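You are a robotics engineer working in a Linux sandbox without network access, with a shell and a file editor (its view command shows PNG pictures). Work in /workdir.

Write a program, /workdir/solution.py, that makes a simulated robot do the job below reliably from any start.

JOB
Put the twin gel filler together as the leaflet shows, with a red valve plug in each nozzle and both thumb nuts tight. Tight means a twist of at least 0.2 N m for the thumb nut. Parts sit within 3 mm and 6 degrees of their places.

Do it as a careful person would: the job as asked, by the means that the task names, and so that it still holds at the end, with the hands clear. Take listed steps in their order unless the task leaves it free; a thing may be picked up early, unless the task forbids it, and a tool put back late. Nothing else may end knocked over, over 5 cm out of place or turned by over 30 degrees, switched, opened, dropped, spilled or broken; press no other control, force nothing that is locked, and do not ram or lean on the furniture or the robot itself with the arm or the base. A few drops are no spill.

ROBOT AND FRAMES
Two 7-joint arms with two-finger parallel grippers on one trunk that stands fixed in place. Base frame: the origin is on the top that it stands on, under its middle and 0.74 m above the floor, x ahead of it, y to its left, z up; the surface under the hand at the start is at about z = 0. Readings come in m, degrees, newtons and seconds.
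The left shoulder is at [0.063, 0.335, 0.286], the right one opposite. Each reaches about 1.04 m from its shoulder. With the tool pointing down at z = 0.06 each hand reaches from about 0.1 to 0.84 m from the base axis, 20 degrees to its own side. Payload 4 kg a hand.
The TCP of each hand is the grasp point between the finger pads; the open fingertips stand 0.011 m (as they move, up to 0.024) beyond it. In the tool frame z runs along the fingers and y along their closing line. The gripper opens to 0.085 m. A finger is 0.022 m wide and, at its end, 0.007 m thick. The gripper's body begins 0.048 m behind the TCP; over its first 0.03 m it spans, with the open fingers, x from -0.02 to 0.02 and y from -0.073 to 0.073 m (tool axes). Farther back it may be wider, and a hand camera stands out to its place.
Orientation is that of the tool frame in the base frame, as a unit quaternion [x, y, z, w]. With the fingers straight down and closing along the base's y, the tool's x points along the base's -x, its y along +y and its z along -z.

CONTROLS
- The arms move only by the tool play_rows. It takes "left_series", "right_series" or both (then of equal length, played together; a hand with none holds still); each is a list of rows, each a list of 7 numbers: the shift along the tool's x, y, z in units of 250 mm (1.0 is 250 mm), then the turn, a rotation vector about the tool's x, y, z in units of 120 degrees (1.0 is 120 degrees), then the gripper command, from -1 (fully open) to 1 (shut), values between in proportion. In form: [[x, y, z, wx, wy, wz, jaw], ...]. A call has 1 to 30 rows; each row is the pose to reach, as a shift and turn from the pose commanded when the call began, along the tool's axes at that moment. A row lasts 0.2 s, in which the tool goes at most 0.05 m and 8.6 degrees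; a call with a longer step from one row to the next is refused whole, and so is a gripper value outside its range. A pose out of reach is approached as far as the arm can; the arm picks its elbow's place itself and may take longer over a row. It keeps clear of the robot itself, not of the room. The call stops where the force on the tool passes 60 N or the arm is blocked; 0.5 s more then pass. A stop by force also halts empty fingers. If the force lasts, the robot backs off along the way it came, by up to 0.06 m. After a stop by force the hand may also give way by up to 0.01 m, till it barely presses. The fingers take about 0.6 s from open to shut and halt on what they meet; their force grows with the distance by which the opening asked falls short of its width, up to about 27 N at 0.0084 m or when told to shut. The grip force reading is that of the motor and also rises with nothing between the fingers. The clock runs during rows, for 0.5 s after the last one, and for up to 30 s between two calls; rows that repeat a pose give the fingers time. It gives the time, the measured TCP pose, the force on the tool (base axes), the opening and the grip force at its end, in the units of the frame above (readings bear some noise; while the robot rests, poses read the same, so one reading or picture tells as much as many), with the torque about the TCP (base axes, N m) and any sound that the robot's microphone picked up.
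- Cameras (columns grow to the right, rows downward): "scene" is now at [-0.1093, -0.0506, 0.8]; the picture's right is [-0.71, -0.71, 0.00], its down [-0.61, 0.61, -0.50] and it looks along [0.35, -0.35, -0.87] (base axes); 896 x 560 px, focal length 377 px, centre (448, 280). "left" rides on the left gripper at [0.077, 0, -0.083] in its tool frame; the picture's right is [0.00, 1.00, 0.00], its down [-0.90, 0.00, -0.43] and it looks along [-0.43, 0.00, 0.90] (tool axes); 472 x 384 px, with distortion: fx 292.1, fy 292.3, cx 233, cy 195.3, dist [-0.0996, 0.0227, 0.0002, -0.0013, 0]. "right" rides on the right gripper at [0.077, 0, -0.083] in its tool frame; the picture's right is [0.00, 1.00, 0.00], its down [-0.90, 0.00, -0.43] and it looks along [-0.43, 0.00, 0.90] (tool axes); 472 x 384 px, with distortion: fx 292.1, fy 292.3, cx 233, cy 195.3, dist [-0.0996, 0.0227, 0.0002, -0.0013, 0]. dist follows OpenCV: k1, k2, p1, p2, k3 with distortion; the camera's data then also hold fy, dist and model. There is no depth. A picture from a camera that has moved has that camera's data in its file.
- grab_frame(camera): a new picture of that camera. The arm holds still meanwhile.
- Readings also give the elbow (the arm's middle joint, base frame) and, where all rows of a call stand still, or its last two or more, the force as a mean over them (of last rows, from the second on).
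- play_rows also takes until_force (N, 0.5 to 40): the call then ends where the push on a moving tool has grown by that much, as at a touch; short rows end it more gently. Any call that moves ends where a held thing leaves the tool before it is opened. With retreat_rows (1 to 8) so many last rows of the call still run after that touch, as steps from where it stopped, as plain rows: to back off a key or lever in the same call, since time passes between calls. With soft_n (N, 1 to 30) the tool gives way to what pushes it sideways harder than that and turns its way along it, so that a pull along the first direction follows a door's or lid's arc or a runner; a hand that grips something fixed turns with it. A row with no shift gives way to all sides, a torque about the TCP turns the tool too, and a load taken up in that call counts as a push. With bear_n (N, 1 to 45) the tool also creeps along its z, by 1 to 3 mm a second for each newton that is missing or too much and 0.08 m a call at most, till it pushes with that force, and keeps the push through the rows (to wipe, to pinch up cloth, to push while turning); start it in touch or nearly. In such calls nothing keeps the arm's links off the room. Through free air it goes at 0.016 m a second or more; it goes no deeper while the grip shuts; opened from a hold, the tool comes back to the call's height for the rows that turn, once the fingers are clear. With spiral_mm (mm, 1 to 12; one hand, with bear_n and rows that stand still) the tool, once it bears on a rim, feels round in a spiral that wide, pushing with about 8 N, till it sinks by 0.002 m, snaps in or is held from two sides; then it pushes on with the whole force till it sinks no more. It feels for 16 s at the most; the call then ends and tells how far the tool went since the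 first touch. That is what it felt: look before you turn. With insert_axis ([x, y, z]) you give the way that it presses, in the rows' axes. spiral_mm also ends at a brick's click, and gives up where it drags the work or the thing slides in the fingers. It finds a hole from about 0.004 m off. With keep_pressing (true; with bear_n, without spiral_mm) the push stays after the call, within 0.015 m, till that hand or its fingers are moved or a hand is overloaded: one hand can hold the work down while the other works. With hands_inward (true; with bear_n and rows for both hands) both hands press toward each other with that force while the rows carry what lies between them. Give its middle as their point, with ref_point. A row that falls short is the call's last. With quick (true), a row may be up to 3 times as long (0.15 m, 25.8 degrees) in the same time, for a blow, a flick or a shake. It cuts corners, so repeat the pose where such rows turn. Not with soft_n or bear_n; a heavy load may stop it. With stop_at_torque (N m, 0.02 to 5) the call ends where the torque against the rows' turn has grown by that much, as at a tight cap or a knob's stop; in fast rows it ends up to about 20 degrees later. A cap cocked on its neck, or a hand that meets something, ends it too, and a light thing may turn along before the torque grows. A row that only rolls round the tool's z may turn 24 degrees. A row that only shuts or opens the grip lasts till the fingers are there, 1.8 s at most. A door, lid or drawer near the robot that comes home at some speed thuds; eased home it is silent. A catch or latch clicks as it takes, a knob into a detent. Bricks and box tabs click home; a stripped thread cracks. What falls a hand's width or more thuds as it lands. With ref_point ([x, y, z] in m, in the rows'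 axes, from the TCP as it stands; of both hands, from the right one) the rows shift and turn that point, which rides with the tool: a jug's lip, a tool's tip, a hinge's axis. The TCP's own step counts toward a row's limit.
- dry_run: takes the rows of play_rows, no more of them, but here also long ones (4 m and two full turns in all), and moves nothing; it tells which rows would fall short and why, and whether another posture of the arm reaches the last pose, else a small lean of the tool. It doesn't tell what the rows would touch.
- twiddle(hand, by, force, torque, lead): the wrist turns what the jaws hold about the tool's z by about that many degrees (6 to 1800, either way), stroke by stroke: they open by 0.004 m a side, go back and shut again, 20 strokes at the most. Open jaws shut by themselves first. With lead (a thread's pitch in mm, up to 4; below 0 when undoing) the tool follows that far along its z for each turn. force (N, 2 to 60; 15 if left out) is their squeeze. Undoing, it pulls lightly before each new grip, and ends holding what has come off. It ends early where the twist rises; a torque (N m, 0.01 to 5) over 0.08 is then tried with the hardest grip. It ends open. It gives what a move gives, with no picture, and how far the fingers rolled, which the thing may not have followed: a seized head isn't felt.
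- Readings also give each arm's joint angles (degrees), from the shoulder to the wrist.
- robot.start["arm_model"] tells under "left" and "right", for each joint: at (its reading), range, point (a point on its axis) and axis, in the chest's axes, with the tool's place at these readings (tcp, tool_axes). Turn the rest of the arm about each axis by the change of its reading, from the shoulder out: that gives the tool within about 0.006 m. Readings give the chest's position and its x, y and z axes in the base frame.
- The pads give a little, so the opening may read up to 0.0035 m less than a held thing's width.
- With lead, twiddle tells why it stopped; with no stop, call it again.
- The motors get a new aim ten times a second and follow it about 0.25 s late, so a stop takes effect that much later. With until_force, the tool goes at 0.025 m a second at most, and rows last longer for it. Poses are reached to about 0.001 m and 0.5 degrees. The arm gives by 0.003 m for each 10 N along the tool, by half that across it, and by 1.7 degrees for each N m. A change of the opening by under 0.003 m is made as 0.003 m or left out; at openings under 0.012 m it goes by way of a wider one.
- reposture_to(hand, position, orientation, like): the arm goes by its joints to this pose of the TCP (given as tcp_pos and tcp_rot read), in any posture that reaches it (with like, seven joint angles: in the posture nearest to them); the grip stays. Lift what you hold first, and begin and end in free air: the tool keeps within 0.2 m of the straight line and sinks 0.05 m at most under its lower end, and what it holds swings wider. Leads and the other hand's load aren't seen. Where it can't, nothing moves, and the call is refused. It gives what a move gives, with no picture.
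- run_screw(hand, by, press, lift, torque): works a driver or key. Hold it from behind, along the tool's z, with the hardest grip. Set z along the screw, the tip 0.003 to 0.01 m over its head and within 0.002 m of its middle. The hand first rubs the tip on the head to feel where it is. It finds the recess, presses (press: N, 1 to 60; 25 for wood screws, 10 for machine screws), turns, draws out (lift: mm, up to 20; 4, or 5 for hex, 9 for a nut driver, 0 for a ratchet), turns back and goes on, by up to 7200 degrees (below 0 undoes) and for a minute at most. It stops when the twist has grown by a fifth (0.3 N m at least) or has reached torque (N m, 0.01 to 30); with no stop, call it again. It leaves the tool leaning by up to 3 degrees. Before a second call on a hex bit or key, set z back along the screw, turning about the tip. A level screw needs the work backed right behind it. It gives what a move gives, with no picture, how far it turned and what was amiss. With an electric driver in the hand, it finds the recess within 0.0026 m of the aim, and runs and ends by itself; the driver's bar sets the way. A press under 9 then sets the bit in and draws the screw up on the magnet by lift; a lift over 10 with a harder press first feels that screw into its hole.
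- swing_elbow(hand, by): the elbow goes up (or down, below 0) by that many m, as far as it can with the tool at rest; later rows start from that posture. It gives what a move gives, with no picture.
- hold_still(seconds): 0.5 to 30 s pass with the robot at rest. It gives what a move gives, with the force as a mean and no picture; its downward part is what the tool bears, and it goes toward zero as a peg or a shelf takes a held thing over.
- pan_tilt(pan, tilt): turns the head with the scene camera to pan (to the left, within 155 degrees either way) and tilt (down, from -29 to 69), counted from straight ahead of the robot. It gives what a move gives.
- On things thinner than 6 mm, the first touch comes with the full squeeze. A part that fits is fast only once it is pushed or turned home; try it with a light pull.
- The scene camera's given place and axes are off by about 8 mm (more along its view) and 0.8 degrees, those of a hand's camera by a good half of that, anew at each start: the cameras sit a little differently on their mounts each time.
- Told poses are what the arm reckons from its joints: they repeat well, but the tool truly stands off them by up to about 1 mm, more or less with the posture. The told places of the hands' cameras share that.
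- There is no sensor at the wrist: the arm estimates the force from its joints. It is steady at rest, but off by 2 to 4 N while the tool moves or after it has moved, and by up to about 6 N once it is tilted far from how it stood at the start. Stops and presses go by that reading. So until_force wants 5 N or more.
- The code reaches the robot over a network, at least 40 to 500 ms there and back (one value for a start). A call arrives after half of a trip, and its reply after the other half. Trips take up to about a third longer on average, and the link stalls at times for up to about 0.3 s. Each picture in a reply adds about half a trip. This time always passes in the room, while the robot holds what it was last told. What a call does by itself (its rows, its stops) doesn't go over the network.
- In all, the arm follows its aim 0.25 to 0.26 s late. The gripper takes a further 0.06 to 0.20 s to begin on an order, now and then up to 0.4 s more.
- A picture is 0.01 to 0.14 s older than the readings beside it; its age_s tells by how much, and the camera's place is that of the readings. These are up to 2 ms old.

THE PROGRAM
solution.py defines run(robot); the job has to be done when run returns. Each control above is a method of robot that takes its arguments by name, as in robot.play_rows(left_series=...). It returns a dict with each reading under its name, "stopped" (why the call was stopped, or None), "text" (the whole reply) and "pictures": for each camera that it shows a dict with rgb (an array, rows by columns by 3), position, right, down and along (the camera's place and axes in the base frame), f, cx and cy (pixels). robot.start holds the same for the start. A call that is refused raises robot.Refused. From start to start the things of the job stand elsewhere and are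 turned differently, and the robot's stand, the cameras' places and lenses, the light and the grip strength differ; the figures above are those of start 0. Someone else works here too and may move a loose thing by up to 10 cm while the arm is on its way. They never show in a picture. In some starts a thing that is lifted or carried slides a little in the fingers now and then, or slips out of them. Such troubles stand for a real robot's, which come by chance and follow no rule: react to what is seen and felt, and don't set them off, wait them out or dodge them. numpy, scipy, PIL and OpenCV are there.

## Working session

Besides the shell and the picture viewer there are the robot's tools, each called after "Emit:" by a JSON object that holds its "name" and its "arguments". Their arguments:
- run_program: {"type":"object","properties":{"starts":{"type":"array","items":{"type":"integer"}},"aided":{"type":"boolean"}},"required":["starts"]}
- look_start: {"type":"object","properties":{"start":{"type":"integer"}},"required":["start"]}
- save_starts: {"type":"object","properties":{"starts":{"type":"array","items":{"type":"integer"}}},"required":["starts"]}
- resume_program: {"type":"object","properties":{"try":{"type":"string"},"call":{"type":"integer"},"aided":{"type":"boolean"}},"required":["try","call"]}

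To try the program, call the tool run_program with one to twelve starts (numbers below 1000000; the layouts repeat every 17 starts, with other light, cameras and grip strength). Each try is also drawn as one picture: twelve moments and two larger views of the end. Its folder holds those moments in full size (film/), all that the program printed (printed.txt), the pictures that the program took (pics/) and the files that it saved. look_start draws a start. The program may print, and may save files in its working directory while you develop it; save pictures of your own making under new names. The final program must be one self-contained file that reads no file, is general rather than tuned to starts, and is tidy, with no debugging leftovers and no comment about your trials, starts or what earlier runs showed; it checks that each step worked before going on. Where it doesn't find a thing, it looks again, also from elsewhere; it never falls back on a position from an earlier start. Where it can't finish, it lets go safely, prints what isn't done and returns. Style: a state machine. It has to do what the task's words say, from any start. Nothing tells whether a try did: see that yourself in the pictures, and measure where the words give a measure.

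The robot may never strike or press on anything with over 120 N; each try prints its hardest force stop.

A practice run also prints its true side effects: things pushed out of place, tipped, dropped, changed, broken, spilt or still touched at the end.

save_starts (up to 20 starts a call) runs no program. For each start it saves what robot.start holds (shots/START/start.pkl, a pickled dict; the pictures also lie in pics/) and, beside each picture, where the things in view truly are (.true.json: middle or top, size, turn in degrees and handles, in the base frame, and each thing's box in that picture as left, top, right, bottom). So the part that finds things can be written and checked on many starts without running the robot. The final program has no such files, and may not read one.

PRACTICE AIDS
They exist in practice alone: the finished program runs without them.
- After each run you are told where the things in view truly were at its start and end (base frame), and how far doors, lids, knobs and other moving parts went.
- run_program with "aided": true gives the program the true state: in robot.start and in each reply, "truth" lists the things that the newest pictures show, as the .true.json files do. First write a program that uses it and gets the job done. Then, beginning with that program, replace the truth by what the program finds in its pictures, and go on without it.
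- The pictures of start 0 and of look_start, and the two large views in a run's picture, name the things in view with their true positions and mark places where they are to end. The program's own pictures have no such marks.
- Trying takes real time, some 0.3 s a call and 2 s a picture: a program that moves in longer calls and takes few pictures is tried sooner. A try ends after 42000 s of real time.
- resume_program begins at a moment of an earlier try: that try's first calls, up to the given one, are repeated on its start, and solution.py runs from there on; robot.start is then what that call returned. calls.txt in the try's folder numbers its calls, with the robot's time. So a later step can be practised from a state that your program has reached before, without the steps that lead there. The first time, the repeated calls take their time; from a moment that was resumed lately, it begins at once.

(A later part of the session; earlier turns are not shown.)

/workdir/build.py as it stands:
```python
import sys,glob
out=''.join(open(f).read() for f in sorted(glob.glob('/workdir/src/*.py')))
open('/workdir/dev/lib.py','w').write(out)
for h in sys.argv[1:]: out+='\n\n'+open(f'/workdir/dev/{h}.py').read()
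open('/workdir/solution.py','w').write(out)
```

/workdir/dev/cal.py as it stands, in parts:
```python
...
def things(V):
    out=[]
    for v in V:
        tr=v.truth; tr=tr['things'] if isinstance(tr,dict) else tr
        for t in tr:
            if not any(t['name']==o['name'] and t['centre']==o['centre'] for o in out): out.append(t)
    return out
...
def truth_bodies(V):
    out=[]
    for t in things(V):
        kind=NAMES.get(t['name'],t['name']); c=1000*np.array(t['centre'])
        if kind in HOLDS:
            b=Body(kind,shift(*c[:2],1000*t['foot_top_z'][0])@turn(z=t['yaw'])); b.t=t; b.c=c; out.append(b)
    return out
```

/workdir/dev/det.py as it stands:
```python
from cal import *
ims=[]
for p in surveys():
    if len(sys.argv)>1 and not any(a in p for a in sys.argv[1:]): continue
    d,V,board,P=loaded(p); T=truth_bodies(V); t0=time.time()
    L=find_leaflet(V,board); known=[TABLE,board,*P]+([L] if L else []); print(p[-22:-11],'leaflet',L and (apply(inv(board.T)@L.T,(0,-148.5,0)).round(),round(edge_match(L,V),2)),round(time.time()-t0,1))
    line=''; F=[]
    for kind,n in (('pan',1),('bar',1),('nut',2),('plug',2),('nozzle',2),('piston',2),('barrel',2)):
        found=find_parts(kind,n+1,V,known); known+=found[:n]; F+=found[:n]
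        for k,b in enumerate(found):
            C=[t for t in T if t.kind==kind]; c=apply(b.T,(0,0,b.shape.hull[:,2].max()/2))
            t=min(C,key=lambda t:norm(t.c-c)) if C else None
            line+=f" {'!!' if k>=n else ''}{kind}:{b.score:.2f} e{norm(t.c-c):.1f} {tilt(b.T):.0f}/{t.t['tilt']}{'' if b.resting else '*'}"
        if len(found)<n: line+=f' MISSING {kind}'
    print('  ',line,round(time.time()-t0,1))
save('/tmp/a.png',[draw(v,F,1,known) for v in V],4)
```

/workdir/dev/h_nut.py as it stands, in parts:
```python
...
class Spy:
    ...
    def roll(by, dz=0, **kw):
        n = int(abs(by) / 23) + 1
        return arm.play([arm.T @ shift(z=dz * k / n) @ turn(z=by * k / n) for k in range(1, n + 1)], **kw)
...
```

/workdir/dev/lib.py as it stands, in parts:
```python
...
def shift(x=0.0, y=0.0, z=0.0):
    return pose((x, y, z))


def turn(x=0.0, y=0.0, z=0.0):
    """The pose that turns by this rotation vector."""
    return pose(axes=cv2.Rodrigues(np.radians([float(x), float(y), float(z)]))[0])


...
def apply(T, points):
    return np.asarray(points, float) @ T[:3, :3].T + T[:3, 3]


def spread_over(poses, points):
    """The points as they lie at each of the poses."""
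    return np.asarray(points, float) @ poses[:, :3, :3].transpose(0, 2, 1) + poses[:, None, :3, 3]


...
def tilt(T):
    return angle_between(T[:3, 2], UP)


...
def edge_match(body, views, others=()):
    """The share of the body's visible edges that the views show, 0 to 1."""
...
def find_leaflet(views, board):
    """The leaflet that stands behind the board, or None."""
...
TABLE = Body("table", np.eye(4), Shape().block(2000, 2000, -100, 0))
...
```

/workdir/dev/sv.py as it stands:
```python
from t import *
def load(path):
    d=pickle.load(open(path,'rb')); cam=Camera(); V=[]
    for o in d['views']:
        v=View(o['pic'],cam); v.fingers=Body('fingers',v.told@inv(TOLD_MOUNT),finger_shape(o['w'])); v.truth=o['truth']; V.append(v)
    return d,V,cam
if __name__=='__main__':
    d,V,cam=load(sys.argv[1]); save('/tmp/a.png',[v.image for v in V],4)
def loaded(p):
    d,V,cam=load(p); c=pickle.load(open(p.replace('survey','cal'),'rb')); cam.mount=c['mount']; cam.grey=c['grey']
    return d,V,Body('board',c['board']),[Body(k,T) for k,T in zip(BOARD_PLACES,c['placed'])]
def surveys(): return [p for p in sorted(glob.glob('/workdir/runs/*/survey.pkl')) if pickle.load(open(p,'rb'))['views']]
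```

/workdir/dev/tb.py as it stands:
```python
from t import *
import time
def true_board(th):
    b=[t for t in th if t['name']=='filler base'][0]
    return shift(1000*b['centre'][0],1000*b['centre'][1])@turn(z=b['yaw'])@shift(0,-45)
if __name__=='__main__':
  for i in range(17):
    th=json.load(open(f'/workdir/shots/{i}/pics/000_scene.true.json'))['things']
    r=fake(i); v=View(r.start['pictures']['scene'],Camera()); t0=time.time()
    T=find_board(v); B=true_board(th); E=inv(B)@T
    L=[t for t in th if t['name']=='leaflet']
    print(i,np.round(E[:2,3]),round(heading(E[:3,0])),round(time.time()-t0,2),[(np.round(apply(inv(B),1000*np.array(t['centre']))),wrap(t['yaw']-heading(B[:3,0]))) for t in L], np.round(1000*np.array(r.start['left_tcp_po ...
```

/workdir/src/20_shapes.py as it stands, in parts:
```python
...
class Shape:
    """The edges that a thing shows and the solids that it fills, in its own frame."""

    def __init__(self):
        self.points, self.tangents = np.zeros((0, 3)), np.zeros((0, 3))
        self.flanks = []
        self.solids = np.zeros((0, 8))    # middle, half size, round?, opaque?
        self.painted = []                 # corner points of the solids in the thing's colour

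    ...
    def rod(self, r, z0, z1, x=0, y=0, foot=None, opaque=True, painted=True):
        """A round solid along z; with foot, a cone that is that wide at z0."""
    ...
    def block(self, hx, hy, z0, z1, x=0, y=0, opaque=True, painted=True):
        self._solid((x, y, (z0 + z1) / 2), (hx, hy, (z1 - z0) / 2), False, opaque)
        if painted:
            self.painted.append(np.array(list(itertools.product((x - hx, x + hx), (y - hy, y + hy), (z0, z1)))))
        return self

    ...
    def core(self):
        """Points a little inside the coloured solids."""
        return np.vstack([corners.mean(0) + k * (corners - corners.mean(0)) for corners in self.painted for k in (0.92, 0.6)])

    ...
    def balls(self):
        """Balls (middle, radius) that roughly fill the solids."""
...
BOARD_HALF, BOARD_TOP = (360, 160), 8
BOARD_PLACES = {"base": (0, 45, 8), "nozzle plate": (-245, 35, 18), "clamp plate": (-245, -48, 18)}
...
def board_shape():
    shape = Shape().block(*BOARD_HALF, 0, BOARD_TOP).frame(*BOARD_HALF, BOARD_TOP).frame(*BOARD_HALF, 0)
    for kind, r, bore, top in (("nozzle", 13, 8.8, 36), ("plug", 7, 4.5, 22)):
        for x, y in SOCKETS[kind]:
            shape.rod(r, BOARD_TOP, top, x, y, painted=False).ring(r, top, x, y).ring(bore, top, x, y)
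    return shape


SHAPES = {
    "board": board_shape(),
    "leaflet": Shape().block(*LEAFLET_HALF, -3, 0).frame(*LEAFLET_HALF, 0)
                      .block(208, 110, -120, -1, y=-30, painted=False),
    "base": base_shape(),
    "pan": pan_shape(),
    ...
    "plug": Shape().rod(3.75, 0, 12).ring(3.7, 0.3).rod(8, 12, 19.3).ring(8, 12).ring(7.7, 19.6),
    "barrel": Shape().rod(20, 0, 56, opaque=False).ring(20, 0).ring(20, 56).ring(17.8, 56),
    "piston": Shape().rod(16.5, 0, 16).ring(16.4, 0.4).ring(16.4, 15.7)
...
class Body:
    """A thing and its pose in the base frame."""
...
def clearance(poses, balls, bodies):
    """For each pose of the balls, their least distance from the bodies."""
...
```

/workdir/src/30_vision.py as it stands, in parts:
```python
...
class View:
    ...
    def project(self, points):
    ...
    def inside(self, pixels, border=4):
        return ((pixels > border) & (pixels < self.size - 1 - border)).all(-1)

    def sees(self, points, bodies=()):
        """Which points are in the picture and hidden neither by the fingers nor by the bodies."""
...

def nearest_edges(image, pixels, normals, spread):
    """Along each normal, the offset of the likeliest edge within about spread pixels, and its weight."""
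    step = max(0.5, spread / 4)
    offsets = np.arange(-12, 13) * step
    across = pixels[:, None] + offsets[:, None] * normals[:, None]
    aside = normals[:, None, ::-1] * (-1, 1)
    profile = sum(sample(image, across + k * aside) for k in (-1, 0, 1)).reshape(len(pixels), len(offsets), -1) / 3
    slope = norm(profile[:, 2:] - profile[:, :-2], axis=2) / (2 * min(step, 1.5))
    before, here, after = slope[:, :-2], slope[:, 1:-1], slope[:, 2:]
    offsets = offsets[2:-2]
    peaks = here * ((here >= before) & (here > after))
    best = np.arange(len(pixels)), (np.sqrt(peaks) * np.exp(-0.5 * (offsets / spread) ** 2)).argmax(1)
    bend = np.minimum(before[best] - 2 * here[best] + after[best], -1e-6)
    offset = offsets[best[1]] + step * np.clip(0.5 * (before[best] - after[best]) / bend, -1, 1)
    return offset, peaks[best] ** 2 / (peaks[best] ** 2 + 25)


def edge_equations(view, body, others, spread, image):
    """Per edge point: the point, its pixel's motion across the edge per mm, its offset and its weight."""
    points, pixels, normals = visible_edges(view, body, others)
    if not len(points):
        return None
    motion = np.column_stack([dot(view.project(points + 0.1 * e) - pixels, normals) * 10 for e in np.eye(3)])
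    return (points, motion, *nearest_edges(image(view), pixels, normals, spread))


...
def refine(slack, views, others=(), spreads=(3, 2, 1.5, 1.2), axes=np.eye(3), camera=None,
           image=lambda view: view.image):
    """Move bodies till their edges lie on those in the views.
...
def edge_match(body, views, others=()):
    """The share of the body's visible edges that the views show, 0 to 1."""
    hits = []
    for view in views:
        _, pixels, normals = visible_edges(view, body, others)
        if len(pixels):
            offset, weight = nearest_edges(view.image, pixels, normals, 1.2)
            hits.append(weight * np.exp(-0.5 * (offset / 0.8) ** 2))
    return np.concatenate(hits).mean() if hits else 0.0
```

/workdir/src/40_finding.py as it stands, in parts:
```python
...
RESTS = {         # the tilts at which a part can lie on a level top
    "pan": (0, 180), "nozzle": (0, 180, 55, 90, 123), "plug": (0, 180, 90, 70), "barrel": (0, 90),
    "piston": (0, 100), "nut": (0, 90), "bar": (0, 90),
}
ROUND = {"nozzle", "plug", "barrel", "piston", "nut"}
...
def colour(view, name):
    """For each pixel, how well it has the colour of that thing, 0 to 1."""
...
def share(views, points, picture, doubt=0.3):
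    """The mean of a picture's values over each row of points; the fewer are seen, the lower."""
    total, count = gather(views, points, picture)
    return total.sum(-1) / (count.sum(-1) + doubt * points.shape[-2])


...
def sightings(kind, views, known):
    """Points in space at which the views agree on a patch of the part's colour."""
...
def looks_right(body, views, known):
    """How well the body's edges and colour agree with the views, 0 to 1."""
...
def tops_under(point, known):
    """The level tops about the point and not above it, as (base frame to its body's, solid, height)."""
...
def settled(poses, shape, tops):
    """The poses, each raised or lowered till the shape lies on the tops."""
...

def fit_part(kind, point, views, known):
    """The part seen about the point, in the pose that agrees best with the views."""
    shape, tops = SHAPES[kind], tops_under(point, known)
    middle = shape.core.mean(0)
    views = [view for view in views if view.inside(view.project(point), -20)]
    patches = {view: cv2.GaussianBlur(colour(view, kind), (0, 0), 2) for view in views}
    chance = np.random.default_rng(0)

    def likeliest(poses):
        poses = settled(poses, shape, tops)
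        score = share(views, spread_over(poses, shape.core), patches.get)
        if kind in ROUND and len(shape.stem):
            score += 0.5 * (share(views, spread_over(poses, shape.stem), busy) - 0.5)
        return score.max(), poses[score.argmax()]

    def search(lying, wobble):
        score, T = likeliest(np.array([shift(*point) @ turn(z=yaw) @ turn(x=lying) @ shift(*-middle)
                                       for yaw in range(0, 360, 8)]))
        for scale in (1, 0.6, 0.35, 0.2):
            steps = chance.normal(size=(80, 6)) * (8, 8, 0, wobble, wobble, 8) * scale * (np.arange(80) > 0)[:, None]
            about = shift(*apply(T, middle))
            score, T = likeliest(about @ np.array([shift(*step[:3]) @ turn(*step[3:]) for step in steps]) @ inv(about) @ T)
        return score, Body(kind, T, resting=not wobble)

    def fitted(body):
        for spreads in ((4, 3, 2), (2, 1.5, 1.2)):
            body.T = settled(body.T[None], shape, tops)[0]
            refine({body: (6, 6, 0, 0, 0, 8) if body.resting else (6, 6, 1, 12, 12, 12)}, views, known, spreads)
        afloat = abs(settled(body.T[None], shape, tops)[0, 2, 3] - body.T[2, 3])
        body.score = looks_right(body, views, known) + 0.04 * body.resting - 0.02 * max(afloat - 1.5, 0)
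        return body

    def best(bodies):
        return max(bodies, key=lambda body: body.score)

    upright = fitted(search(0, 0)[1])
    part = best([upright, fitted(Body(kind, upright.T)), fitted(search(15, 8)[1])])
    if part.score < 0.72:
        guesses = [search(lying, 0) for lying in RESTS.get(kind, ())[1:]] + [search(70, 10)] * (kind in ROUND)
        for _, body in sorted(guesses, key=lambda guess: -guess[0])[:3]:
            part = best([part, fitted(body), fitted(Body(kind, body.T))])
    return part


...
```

View /tmp/a.png

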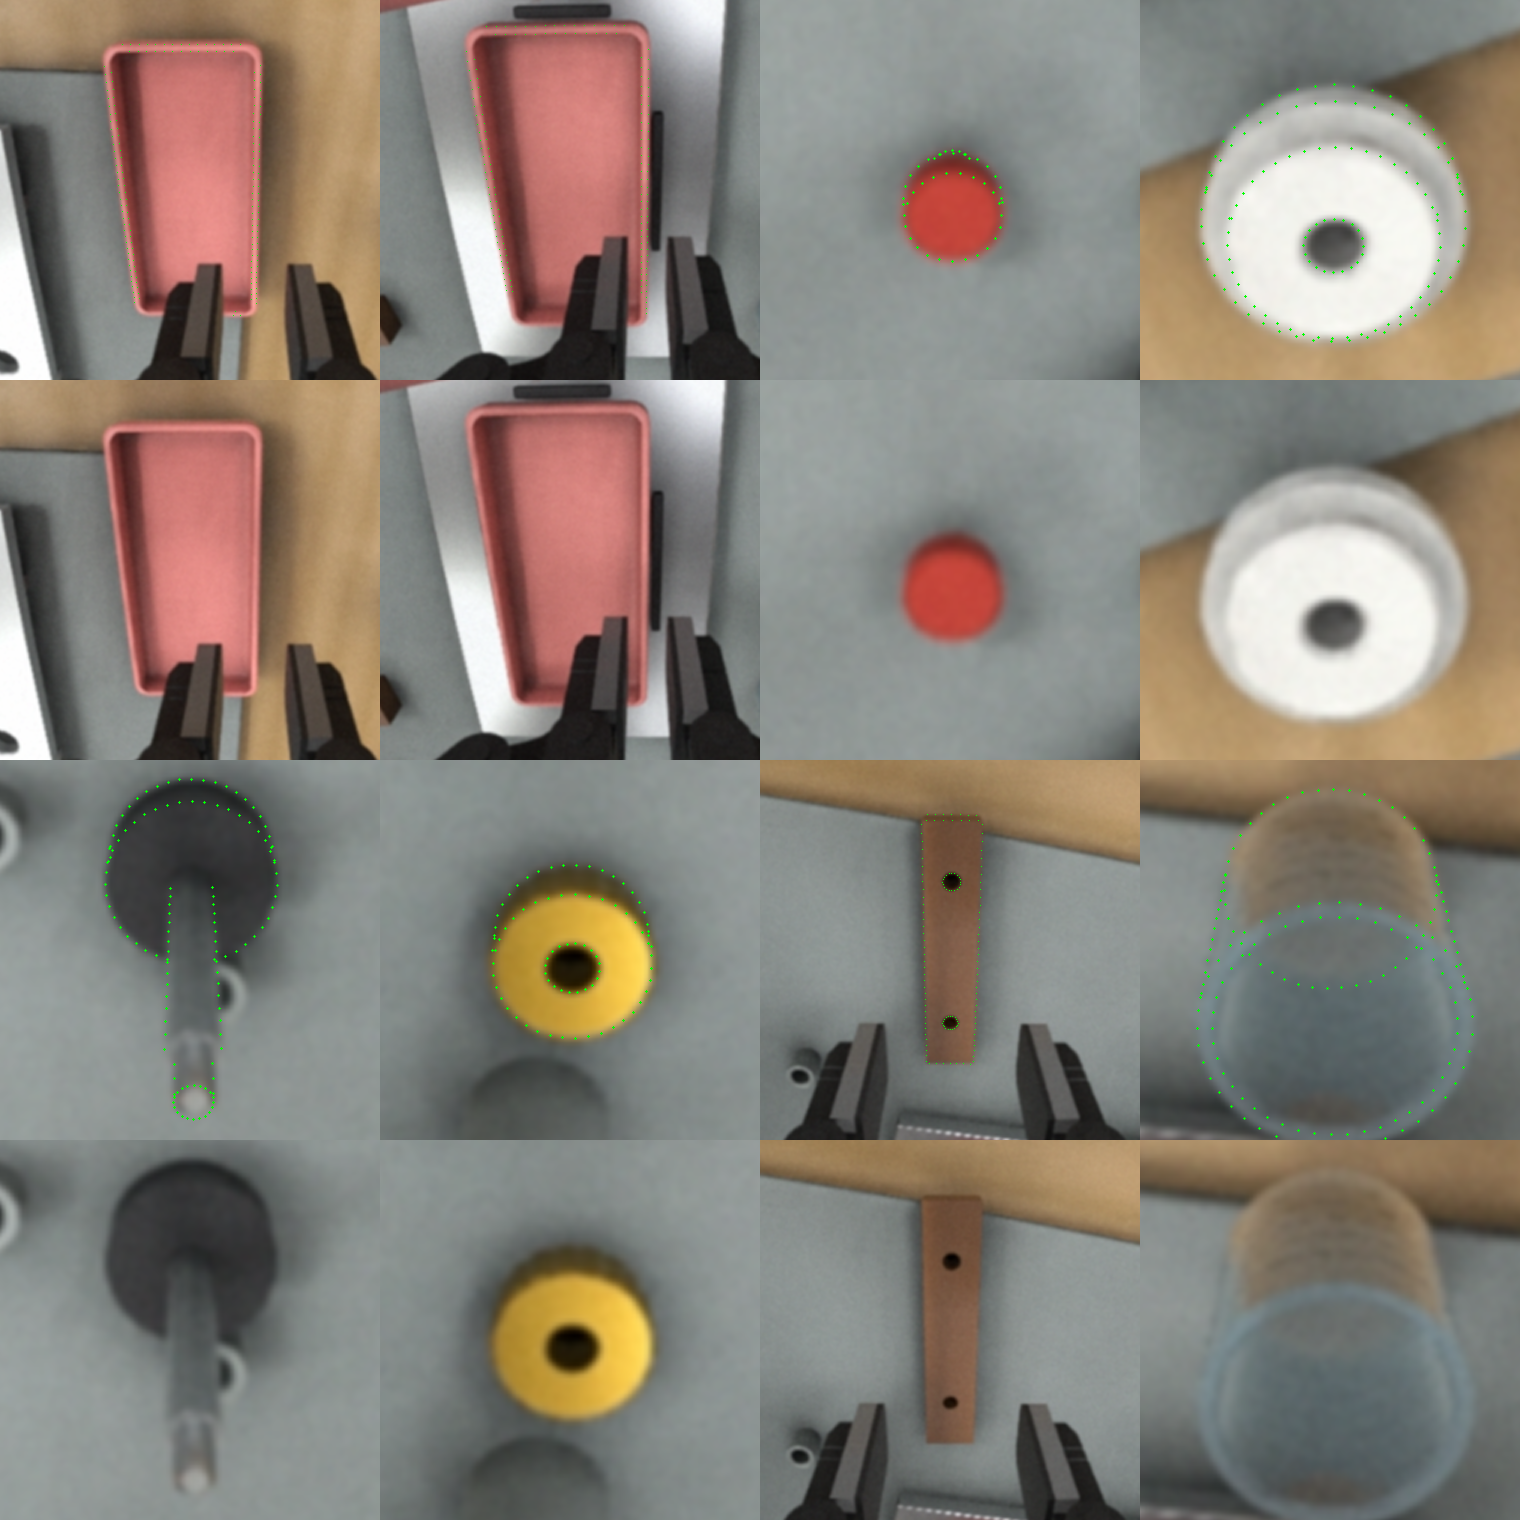

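```bash
cd /workdir; python3 - <<'EOF'
import re
def sub(f,a,b,n=1):
    s=open(f).read(); assert a in s,(f,a); open(f,'w').write(s.replace(a,b) if n==0 else s.replace(a,b,n))
f='src/20_shapes.py'
sub(f,'''    def __init__(self):
        self.points,''','''    def __init__(self, contrast=5.0):
        self.contrast = contrast          # the slope in a picture from which its edges begin to count
        self.points,''')
sub(f,'"barrel": Shape().rod(20','"barrel": Shape(2.5).rod(20')
sub(f,'''ring(bore, top, x, y)
    return shape''','''ring(bore, top, x, y)
    for kind, side in itertools.product(("nozzle plate", "clamp plate"), (-1, 1)):
        x, y, top = BOARD_PLACES[kind]
        shape.block(4, 22, BOARD_TOP, top, x + side * 55, y, painted=False)
    return shape''')
f='src/30_vision.py'
sub(f,'def nearest_edges(image, pixels, normals, spread):','def nearest_edges(image, pixels, normals, spread, contrast):')
sub(f,'(peaks[best] ** 2 + 25)','(peaks[best] ** 2 + contrast ** 2)')
sub(f,'*nearest_edges(image(view), pixels, normals, spread))','*nearest_edges(image(view), pixels, normals, spread, body.shape.contrast))')
sub(f,'nearest_edges(view.image, pixels, normals, 1.2)','nearest_edges(view.image, pixels, normals, 1.2, body.shape.contrast)')
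f='src/40_finding.py'
sub(f,'''    "pan": (0, 180), "nozzle": (0, 180, 55, 90, 123), "plug": (0, 180, 90, 70), "barrel": (0, 90),
    "piston": (0, 100), "nut": (0, 90), "bar": (0, 90),''','''    "nozzle": (0, 180, 55, 90, 123), "plug": (0, 180, 90, 70), "barrel": (0, 90),
    "piston": (0, 100), "nut": (0, 90), "bar": (0, 90),''')
s=open(f).read(); i=s.index('def fit_part(')
s=s[:i]+'''def fit_part(kind, point, views, known):
    """The part seen about the point, in the pose that agrees best with the views."""
    shape, tops = SHAPES[kind], tops_under(point, known)
    middle = shape.core.mean(0)
    views = [view for view in views if view.inside(view.project(point), -20)]
    patches = {view: cv2.GaussianBlur(colour(view, kind), (0, 0), 2) for view in views}
    chance = np.random.default_rng(0)

    def rated(poses):
        poses = settled(np.array(poses), shape, tops)
        score = share(views, spread_over(poses, shape.core), patches.get)
        if kind in ROUND and len(shape.stem):
            score += 0.5 * (share(views, spread_over(poses, shape.stem), busy) - 0.5)
        return score, poses

    def guesses(lying, wobble, count=1):
        scores, ring = rated([shift(*point) @ turn(z=yaw) @ turn(x=lying) @ shift(*-middle) for yaw in range(0, 360, 8)])
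        peaks = scores * (scores >= np.roll(scores, 1)) * (scores >= np.roll(scores, -1))
        for T in ring[np.argsort(-peaks)[:count]]:
            for scale in (1, 0.6, 0.35, 0.2):
                steps = chance.normal(size=(80, 6)) * (8, 8, 0, wobble, wobble, 8) * scale * (np.arange(80) > 0)[:, None]
                about = shift(*apply(T, middle))
                score, poses = rated([about @ shift(*step[:3]) @ turn(*step[3:]) @ inv(about) @ T for step in steps])
                T = poses[score.argmax()]
            yield Body(kind, T, resting=not wobble, score=score.max())

    def fitted(body):
        for spreads in ((4, 3, 2), (2, 1.5, 1.2)):
            body.T = settled(body.T[None], shape, tops)[0]
            refine({body: (6, 6, 0.5, 0, 0, 8) if body.resting else (6, 6, 1, 12, 12, 12)}, views, known, spreads)
        afloat = abs(settled(body.T[None], shape, tops)[0, 2, 3] - body.T[2, 3])
        seen = sum(view.sees(apply(body.T, shape.core), known).mean() for view in views)
        body.score = looks_right(body, views, known) * min(seen / 1.5, 1) - 0.02 * max(afloat - 1.5, 0)
        return body

    def best(bodies):
        return max(bodies, key=lambda body: body.score + 0.06 * body.resting)

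    upright = fitted(*guesses(0, 0))
    part = best([upright, fitted(Body(kind, upright.T)), fitted(*guesses(15, 8))])
    if part.score < 0.68 and kind in RESTS:
        lying = [body for angle in RESTS[kind][1:] for body in guesses(angle, 0, 3 if kind == "piston" else 1)]
        lying += guesses(70, 10, kind in ROUND)
        for body in sorted(lying, key=lambda body: -body.score)[:4]:
            part = best([part, fitted(body), fitted(Body(kind, body.T))])
    if part.resting:
        part.T = settled(part.T[None], shape, tops)[0]
    return part


def find_parts(kind, count, views, known):
    """Up to that many parts of a kind, other than the known things."""
    parts = []
    for point in sightings(kind, views, known)[:count + 5]:
        if all(norm(point - part.middle) > 20 for part in parts if part.score > 0.5):
            parts.append(fit_part(kind, point, views, known))
    found = []
    for part in sorted(parts, key=lambda part: -part.score):
        apart = all(norm(part.middle - other.middle) > 14 for other in found)
        if part.score > 0.3 and apart and clearance(part.T, part.shape.balls(), [*known, *found])[0] > -5:
            found.append(part)
    return found[:count]


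'''
open(f,'w').write(s)
EOF
python3 build.py; cd dev; sed -i "s/; print(p\[-22:-11\],'leaflet',.*$//; s/print('  ',line,/print(p[-13:-11],L is not None,line,/" det.py;  (python3 det.py 015_ 010_ start19 start20 start22 > /tmp/d1.txt &  python3 det.py 016_ start24 start26 start27 start30 > /tmp/d2.txt; wait); cat /tmp/d1.txt /tmp/d2.txt | sed 's/ 0\/0//g'
```

```text
14 True  pan:0.80 e1.3 bar:0.69 e1.5 nut:0.73 e1.4 nut:0.71 e1.3 26/29* plug:0.71 e1.9 plug:0.70 e1.3 nozzle:0.82 e1.2 nozzle:0.78 e1.5 piston:0.67 e1.8 piston:0.64 e1.1 barrel:0.50 e1.6 barrel:0.46 e1.8 15.6
19 True  pan:0.76 e1.6 8/8* bar:0.75 e1.0 1/0* nut:0.81 e1.6 nut:0.72 e1.1 plug:0.71 e1.2 plug:0.69 e1.0 nozzle:0.80 e1.5 nozzle:0.79 e1.5 piston:0.67 e1.6 piston:0.64 e1.1 barrel:0.61 e1.2 barrel:0.50 e0.9 16.9
20 True  pan:0.65 e1.6 7/7* bar:0.64 e0.9* nut:0.70 e1.5 nut:0.69 e1.2 17/20* plug:0.75 e0.8 plug:0.69 e1.5 nozzle:0.79 e1.9 nozzle:0.75 e1.5 piston:0.78 e1.0 piston:0.66 e1.6 barrel:0.50 e1.2 barrel:0.44 e0.8 16.7
22 True  pan:0.57 e2.3 10/11* bar:0.66 e1.5 nut:0.74 e1.1 22/19* nut:0.70 e1.5 27/24* plug:0.63 e2.1 plug:0.41 e2.0 nozzle:0.69 e1.9 nozzle:0.67 e2.0 piston:0.73 e2.0 piston:0.48 e1.8 72/72* barrel:0.49 e1.3 barrel:0.44 e4.8 0/13 15.6
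17 True  pan:0.56 e1.3 14/14* bar:0.65 e0.6 1/0* nut:0.71 e0.3 nut:0.65 e1.2 plug:0.66 e1.2 plug:0.64 e1.2 nozzle:0.77 e1.2 nozzle:0.72 e1.4 !!nozzle:0.31 e367.7 63/0* piston:0.69 e1.1 piston:0.63 e0.9 barrel:0.40 e0.5 barrel:0.39 e0.8 16.6
25 True  pan:0.64 e2.4 7/9* bar:0.64 e2.4 nut:0.73 e2.5 nut:0.69 e2.1 plug:0.75 e1.7 plug:0.55 e2.9 180/180 nozzle:0.78 e2.2 nozzle:0.57 e3.0 piston:0.57 e2.5 piston:0.37 e44.6 100/100 barrel:0.41 e2.2 barrel:0.39 e3.9 17.4
29 True  pan:0.77 e2.2 bar:0.58 e0.8 nut:0.73 e1.4 nut:0.73 e0.5 plug:0.71 e1.0 plug:0.70 e0.8 nozzle:0.79 e0.8 nozzle:0.78 e1.1 piston:0.62 e1.4 piston:0.61 e1.9 100/100 barrel:0.49 e1.0 barrel:0.48 e1.4 16.5
32 True  pan:0.59 e4.2 2/0* bar:0.66 e2.1 nut:0.70 e2.6 nut:0.69 e3.3 plug:0.69 e2.5 plug:0.66 e2.5 nozzle:0.78 e3.0 nozzle:0.76 e3.0 piston:0.73 e2.3 piston:0.71 e2.6 1/0* barrel:0.43 e2.5 90/90 barrel:0.36 e2.1 16.5
24 True  pan:0.66 e1.2 6/6* bar:0.47 e0.8 6/7* nut:0.77 e1.2 nut:0.72 e1.1 plug:0.67 e1.6 plug:0.61 e0.9 nozzle:0.77 e1.9 nozzle:0.72 e2.0 piston:0.67 e1.7 piston:0.30 e0.8 100/100 barrel:0.48 e1.4 barrel:0.45 e0.8 18.2
26 True  pan:0.73 e1.4 bar:0.70 e1.5 nut:0.77 e1.3 nut:0.75 e1.4 plug:0.74 e1.1 plug:0.63 e1.6 nozzle:0.80 e1.4 nozzle:0.77 e1.3 piston:0.71 e1.4 piston:0.49 e2.2 66/65* barrel:0.52 e1.3 barrel:0.47 e0.8 16.9
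27 True  pan:0.75 e1.8 6/6* bar:0.69 e1.4 nut:0.73 e2.1 18/20* nut:0.70 e1.4 plug:0.70 e1.5 plug:0.68 e2.0 nozzle:0.80 e1.7 nozzle:0.79 e2.0 piston:0.75 e2.0 piston:0.67 e1.7 barrel:0.56 e1.5 barrel:0.46 e1.4 16.6
30 True  pan:0.74 e0.3 bar:0.60 e1.3 5/0* nut:0.76 e1.0 nut:0.69 e0.7 plug:0.68 e0.5 plug:0.65 e0.9 nozzle:0.79 e1.3 nozzle:0.77 e1.5 piston:0.66 e1.1 piston:0.48 e0.3 100/100 barrel:0.48 e1.0 barrel:0.41 e0.7 18.3
18 True  pan:0.72 e2.5 9/10* bar:0.62 e1.9 nut:0.77 e3.0 nut:0.74 e2.0 plug:0.65 e2.4 plug:0.65 e1.8 nozzle:0.79 e2.0 nozzle:0.75 e1.8 piston:0.70 e1.9 piston:0.60 e2.0 barrel:0.51 e2.1 barrel:0.45 e1.7 17.1
21 True  pan:0.63 e1.7 bar:0.65 e0.2 nut:0.65 e0.6 nut:0.64 e0.3 plug:0.58 e1.0 plug:0.55 e1.3 nozzle:0.72 e1.0 nozzle:0.68 e1.2 piston:0.65 e0.8 piston:0.60 e0.9 barrel:0.44 e1.5 barrel:0.39 e0.4 18.0
23 True  pan:0.69 e0.3 bar:0.51 e0.7 1/0* nut:0.71 e0.3 nut:0.60 e1.2 plug:0.70 e0.7 plug:0.68 e1.0 nozzle:0.78 e1.2 nozzle:0.76 e1.4 piston:0.65 e0.8 piston:0.58 e0.8 barrel:0.46 e0.4 barrel:0.35 e1.4 17.1
28 True  pan:0.76 e1.2 bar:0.59 e1.4 nut:0.71 e1.4 nut:0.64 e1.6 plug:0.70 e1.3 plug:0.60 e1.1 nozzle:0.76 e1.8 nozzle:0.71 e1.3 piston:0.64 e1.4 piston:0.64 e1.8 barrel:0.48 e0.9 barrel:0.32 e0.2 15.9
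33 True  pan:0.51 e3.4 bar:0.70 e1.0 nut:0.65 e1.2 nut:0.60 e1.2 plug:0.62 e1.1 5/0* plug:0.61 e1.2 nozzle:0.74 e1.3 nozzle:0.73 e0.8 piston:0.54 e1.3 piston:0.39 e1.2 barrel:0.46 e1.7 barrel:0.44 e1.5 21.3
```

```bash
cd /workdir/dev; cat > det2.py <<'EOF'
from cal import *
for p in surveys()[int(sys.argv[1])::2]:
    d,V,board,P=loaded(p); T=truth_bodies(V); t0=time.time()
    L=find_leaflet(V,board); known=[TABLE,board,*P,L]; s=p[-13:-11]
    for t in T:
        if t.kind=='barrel' and not t.t['tilt']:
            refine({t:(3,3,0,0,0,0)},V,known); s+=f' barrel {edge_match(t,V,known):.2f} {looks_right(t,V,known):.2f}'
    for b in P:
        k=[x for x in known if x is not b]; f=find_parts(b.kind,2,V,k)
        s+=f' | {b.kind}'+''.join(f" {x.score:.2f} e{norm(x.middle-b.middle):.1f} {tilt(x.T):.0f}" for x in f)
    print(s,round(time.time()-t0,1))
EOF
(python3 det2.py 0 > /tmp/d1.txt &  python3 det2.py 1 > /tmp/d2.txt; wait); cat /tmp/d1.txt /tmp/d2.txt
```

```text
14 barrel 0.62 0.50 barrel 0.67 0.46 | base | nozzle plate 0.50 e0.8 1 | clamp plate 0.51 e1.8 2 5.7
20 barrel 0.60 0.51 barrel 0.56 0.43 | base 0.69 e0.1 0 | nozzle plate 0.50 e0.7 1 | clamp plate 0.58 e0.1 0 5.9
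24 barrel 0.53 0.45 barrel 0.58 0.48 | base | nozzle plate 0.46 e2.5 4 | clamp plate 0.60 e3.5 2 6.4
27 barrel 0.61 0.55 barrel 0.65 0.47 | base 0.72 e0.0 0 | nozzle plate 0.50 e0.6 1 | clamp plate 0.64 e0.2 0 6.6
17 barrel 0.49 0.38 barrel 0.49 0.40 | base 0.63 e0.0 0 | nozzle plate 0.44 e4.2 11 | clamp plate 0.59 e0.2 0 6.5
29 barrel 0.55 0.47 barrel 0.56 0.49 | base 0.68 e0.0 0 | nozzle plate 0.48 e1.3 2 | clamp plate 0.60 e0.3 0 7.0
18 barrel 0.62 0.51 barrel 0.61 0.45 | base 0.66 e0.1 0 | nozzle plate 0.49 e0.8 0 | clamp plate 0.62 e0.1 0 6.4
23 barrel 0.53 0.47 barrel 0.54 0.35 | base 0.68 e0.0 0 | nozzle plate 0.45 e0.2 1 | clamp plate 0.58 e0.0 0 6.8
33 barrel 0.48 0.42 barrel 0.54 0.46 | base | nozzle plate 0.42 e0.4 1 | clamp plate 0.59 e0.4 1 6.1
19 barrel 0.66 0.60 barrel 0.59 0.50 | base 0.70 e0.0 0 | nozzle plate 0.57 e0.9 2 | clamp plate 0.64 e0.1 0 6.6
22 barrel 0.66 0.50 | base 0.67 e0.1 0 | nozzle plate 0.49 e0.3 1 | clamp plate 0.64 e0.1 0 6.1
26 barrel 0.57 0.46 barrel 0.62 0.52 | base 0.67 e0.1 0 | nozzle plate 0.48 e0.5 1 | clamp plate 0.61 e0.2 0 7.3
30 barrel 0.56 0.48 barrel 0.58 0.40 | base 0.74 e0.0 0 | nozzle plate 0.51 e0.9 2 | clamp plate 0.62 e0.3 1 5.4
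25 barrel 0.44 0.37 barrel 0.45 0.34 | base 0.70 e0.0 0 | nozzle plate 0.49 e0.6 1 | clamp plate 0.61 e3.3 3 6.5
32 barrel 0.58 0.43 | base | nozzle plate 0.50 e0.7 1 | clamp plate 0.63 e0.3 0 7.3
21 barrel 0.54 0.45 barrel 0.50 0.39 | base | nozzle plate 0.45 e0.3 1 | clamp plate 0.57 e3.0 3 6.2
28 barrel 0.53 0.41 barrel 0.58 0.48 | base 0.69 e0.1 0 | nozzle plate 0.48 e0.6 1 | clamp plate 0.61 e0.3 0 7.5
```

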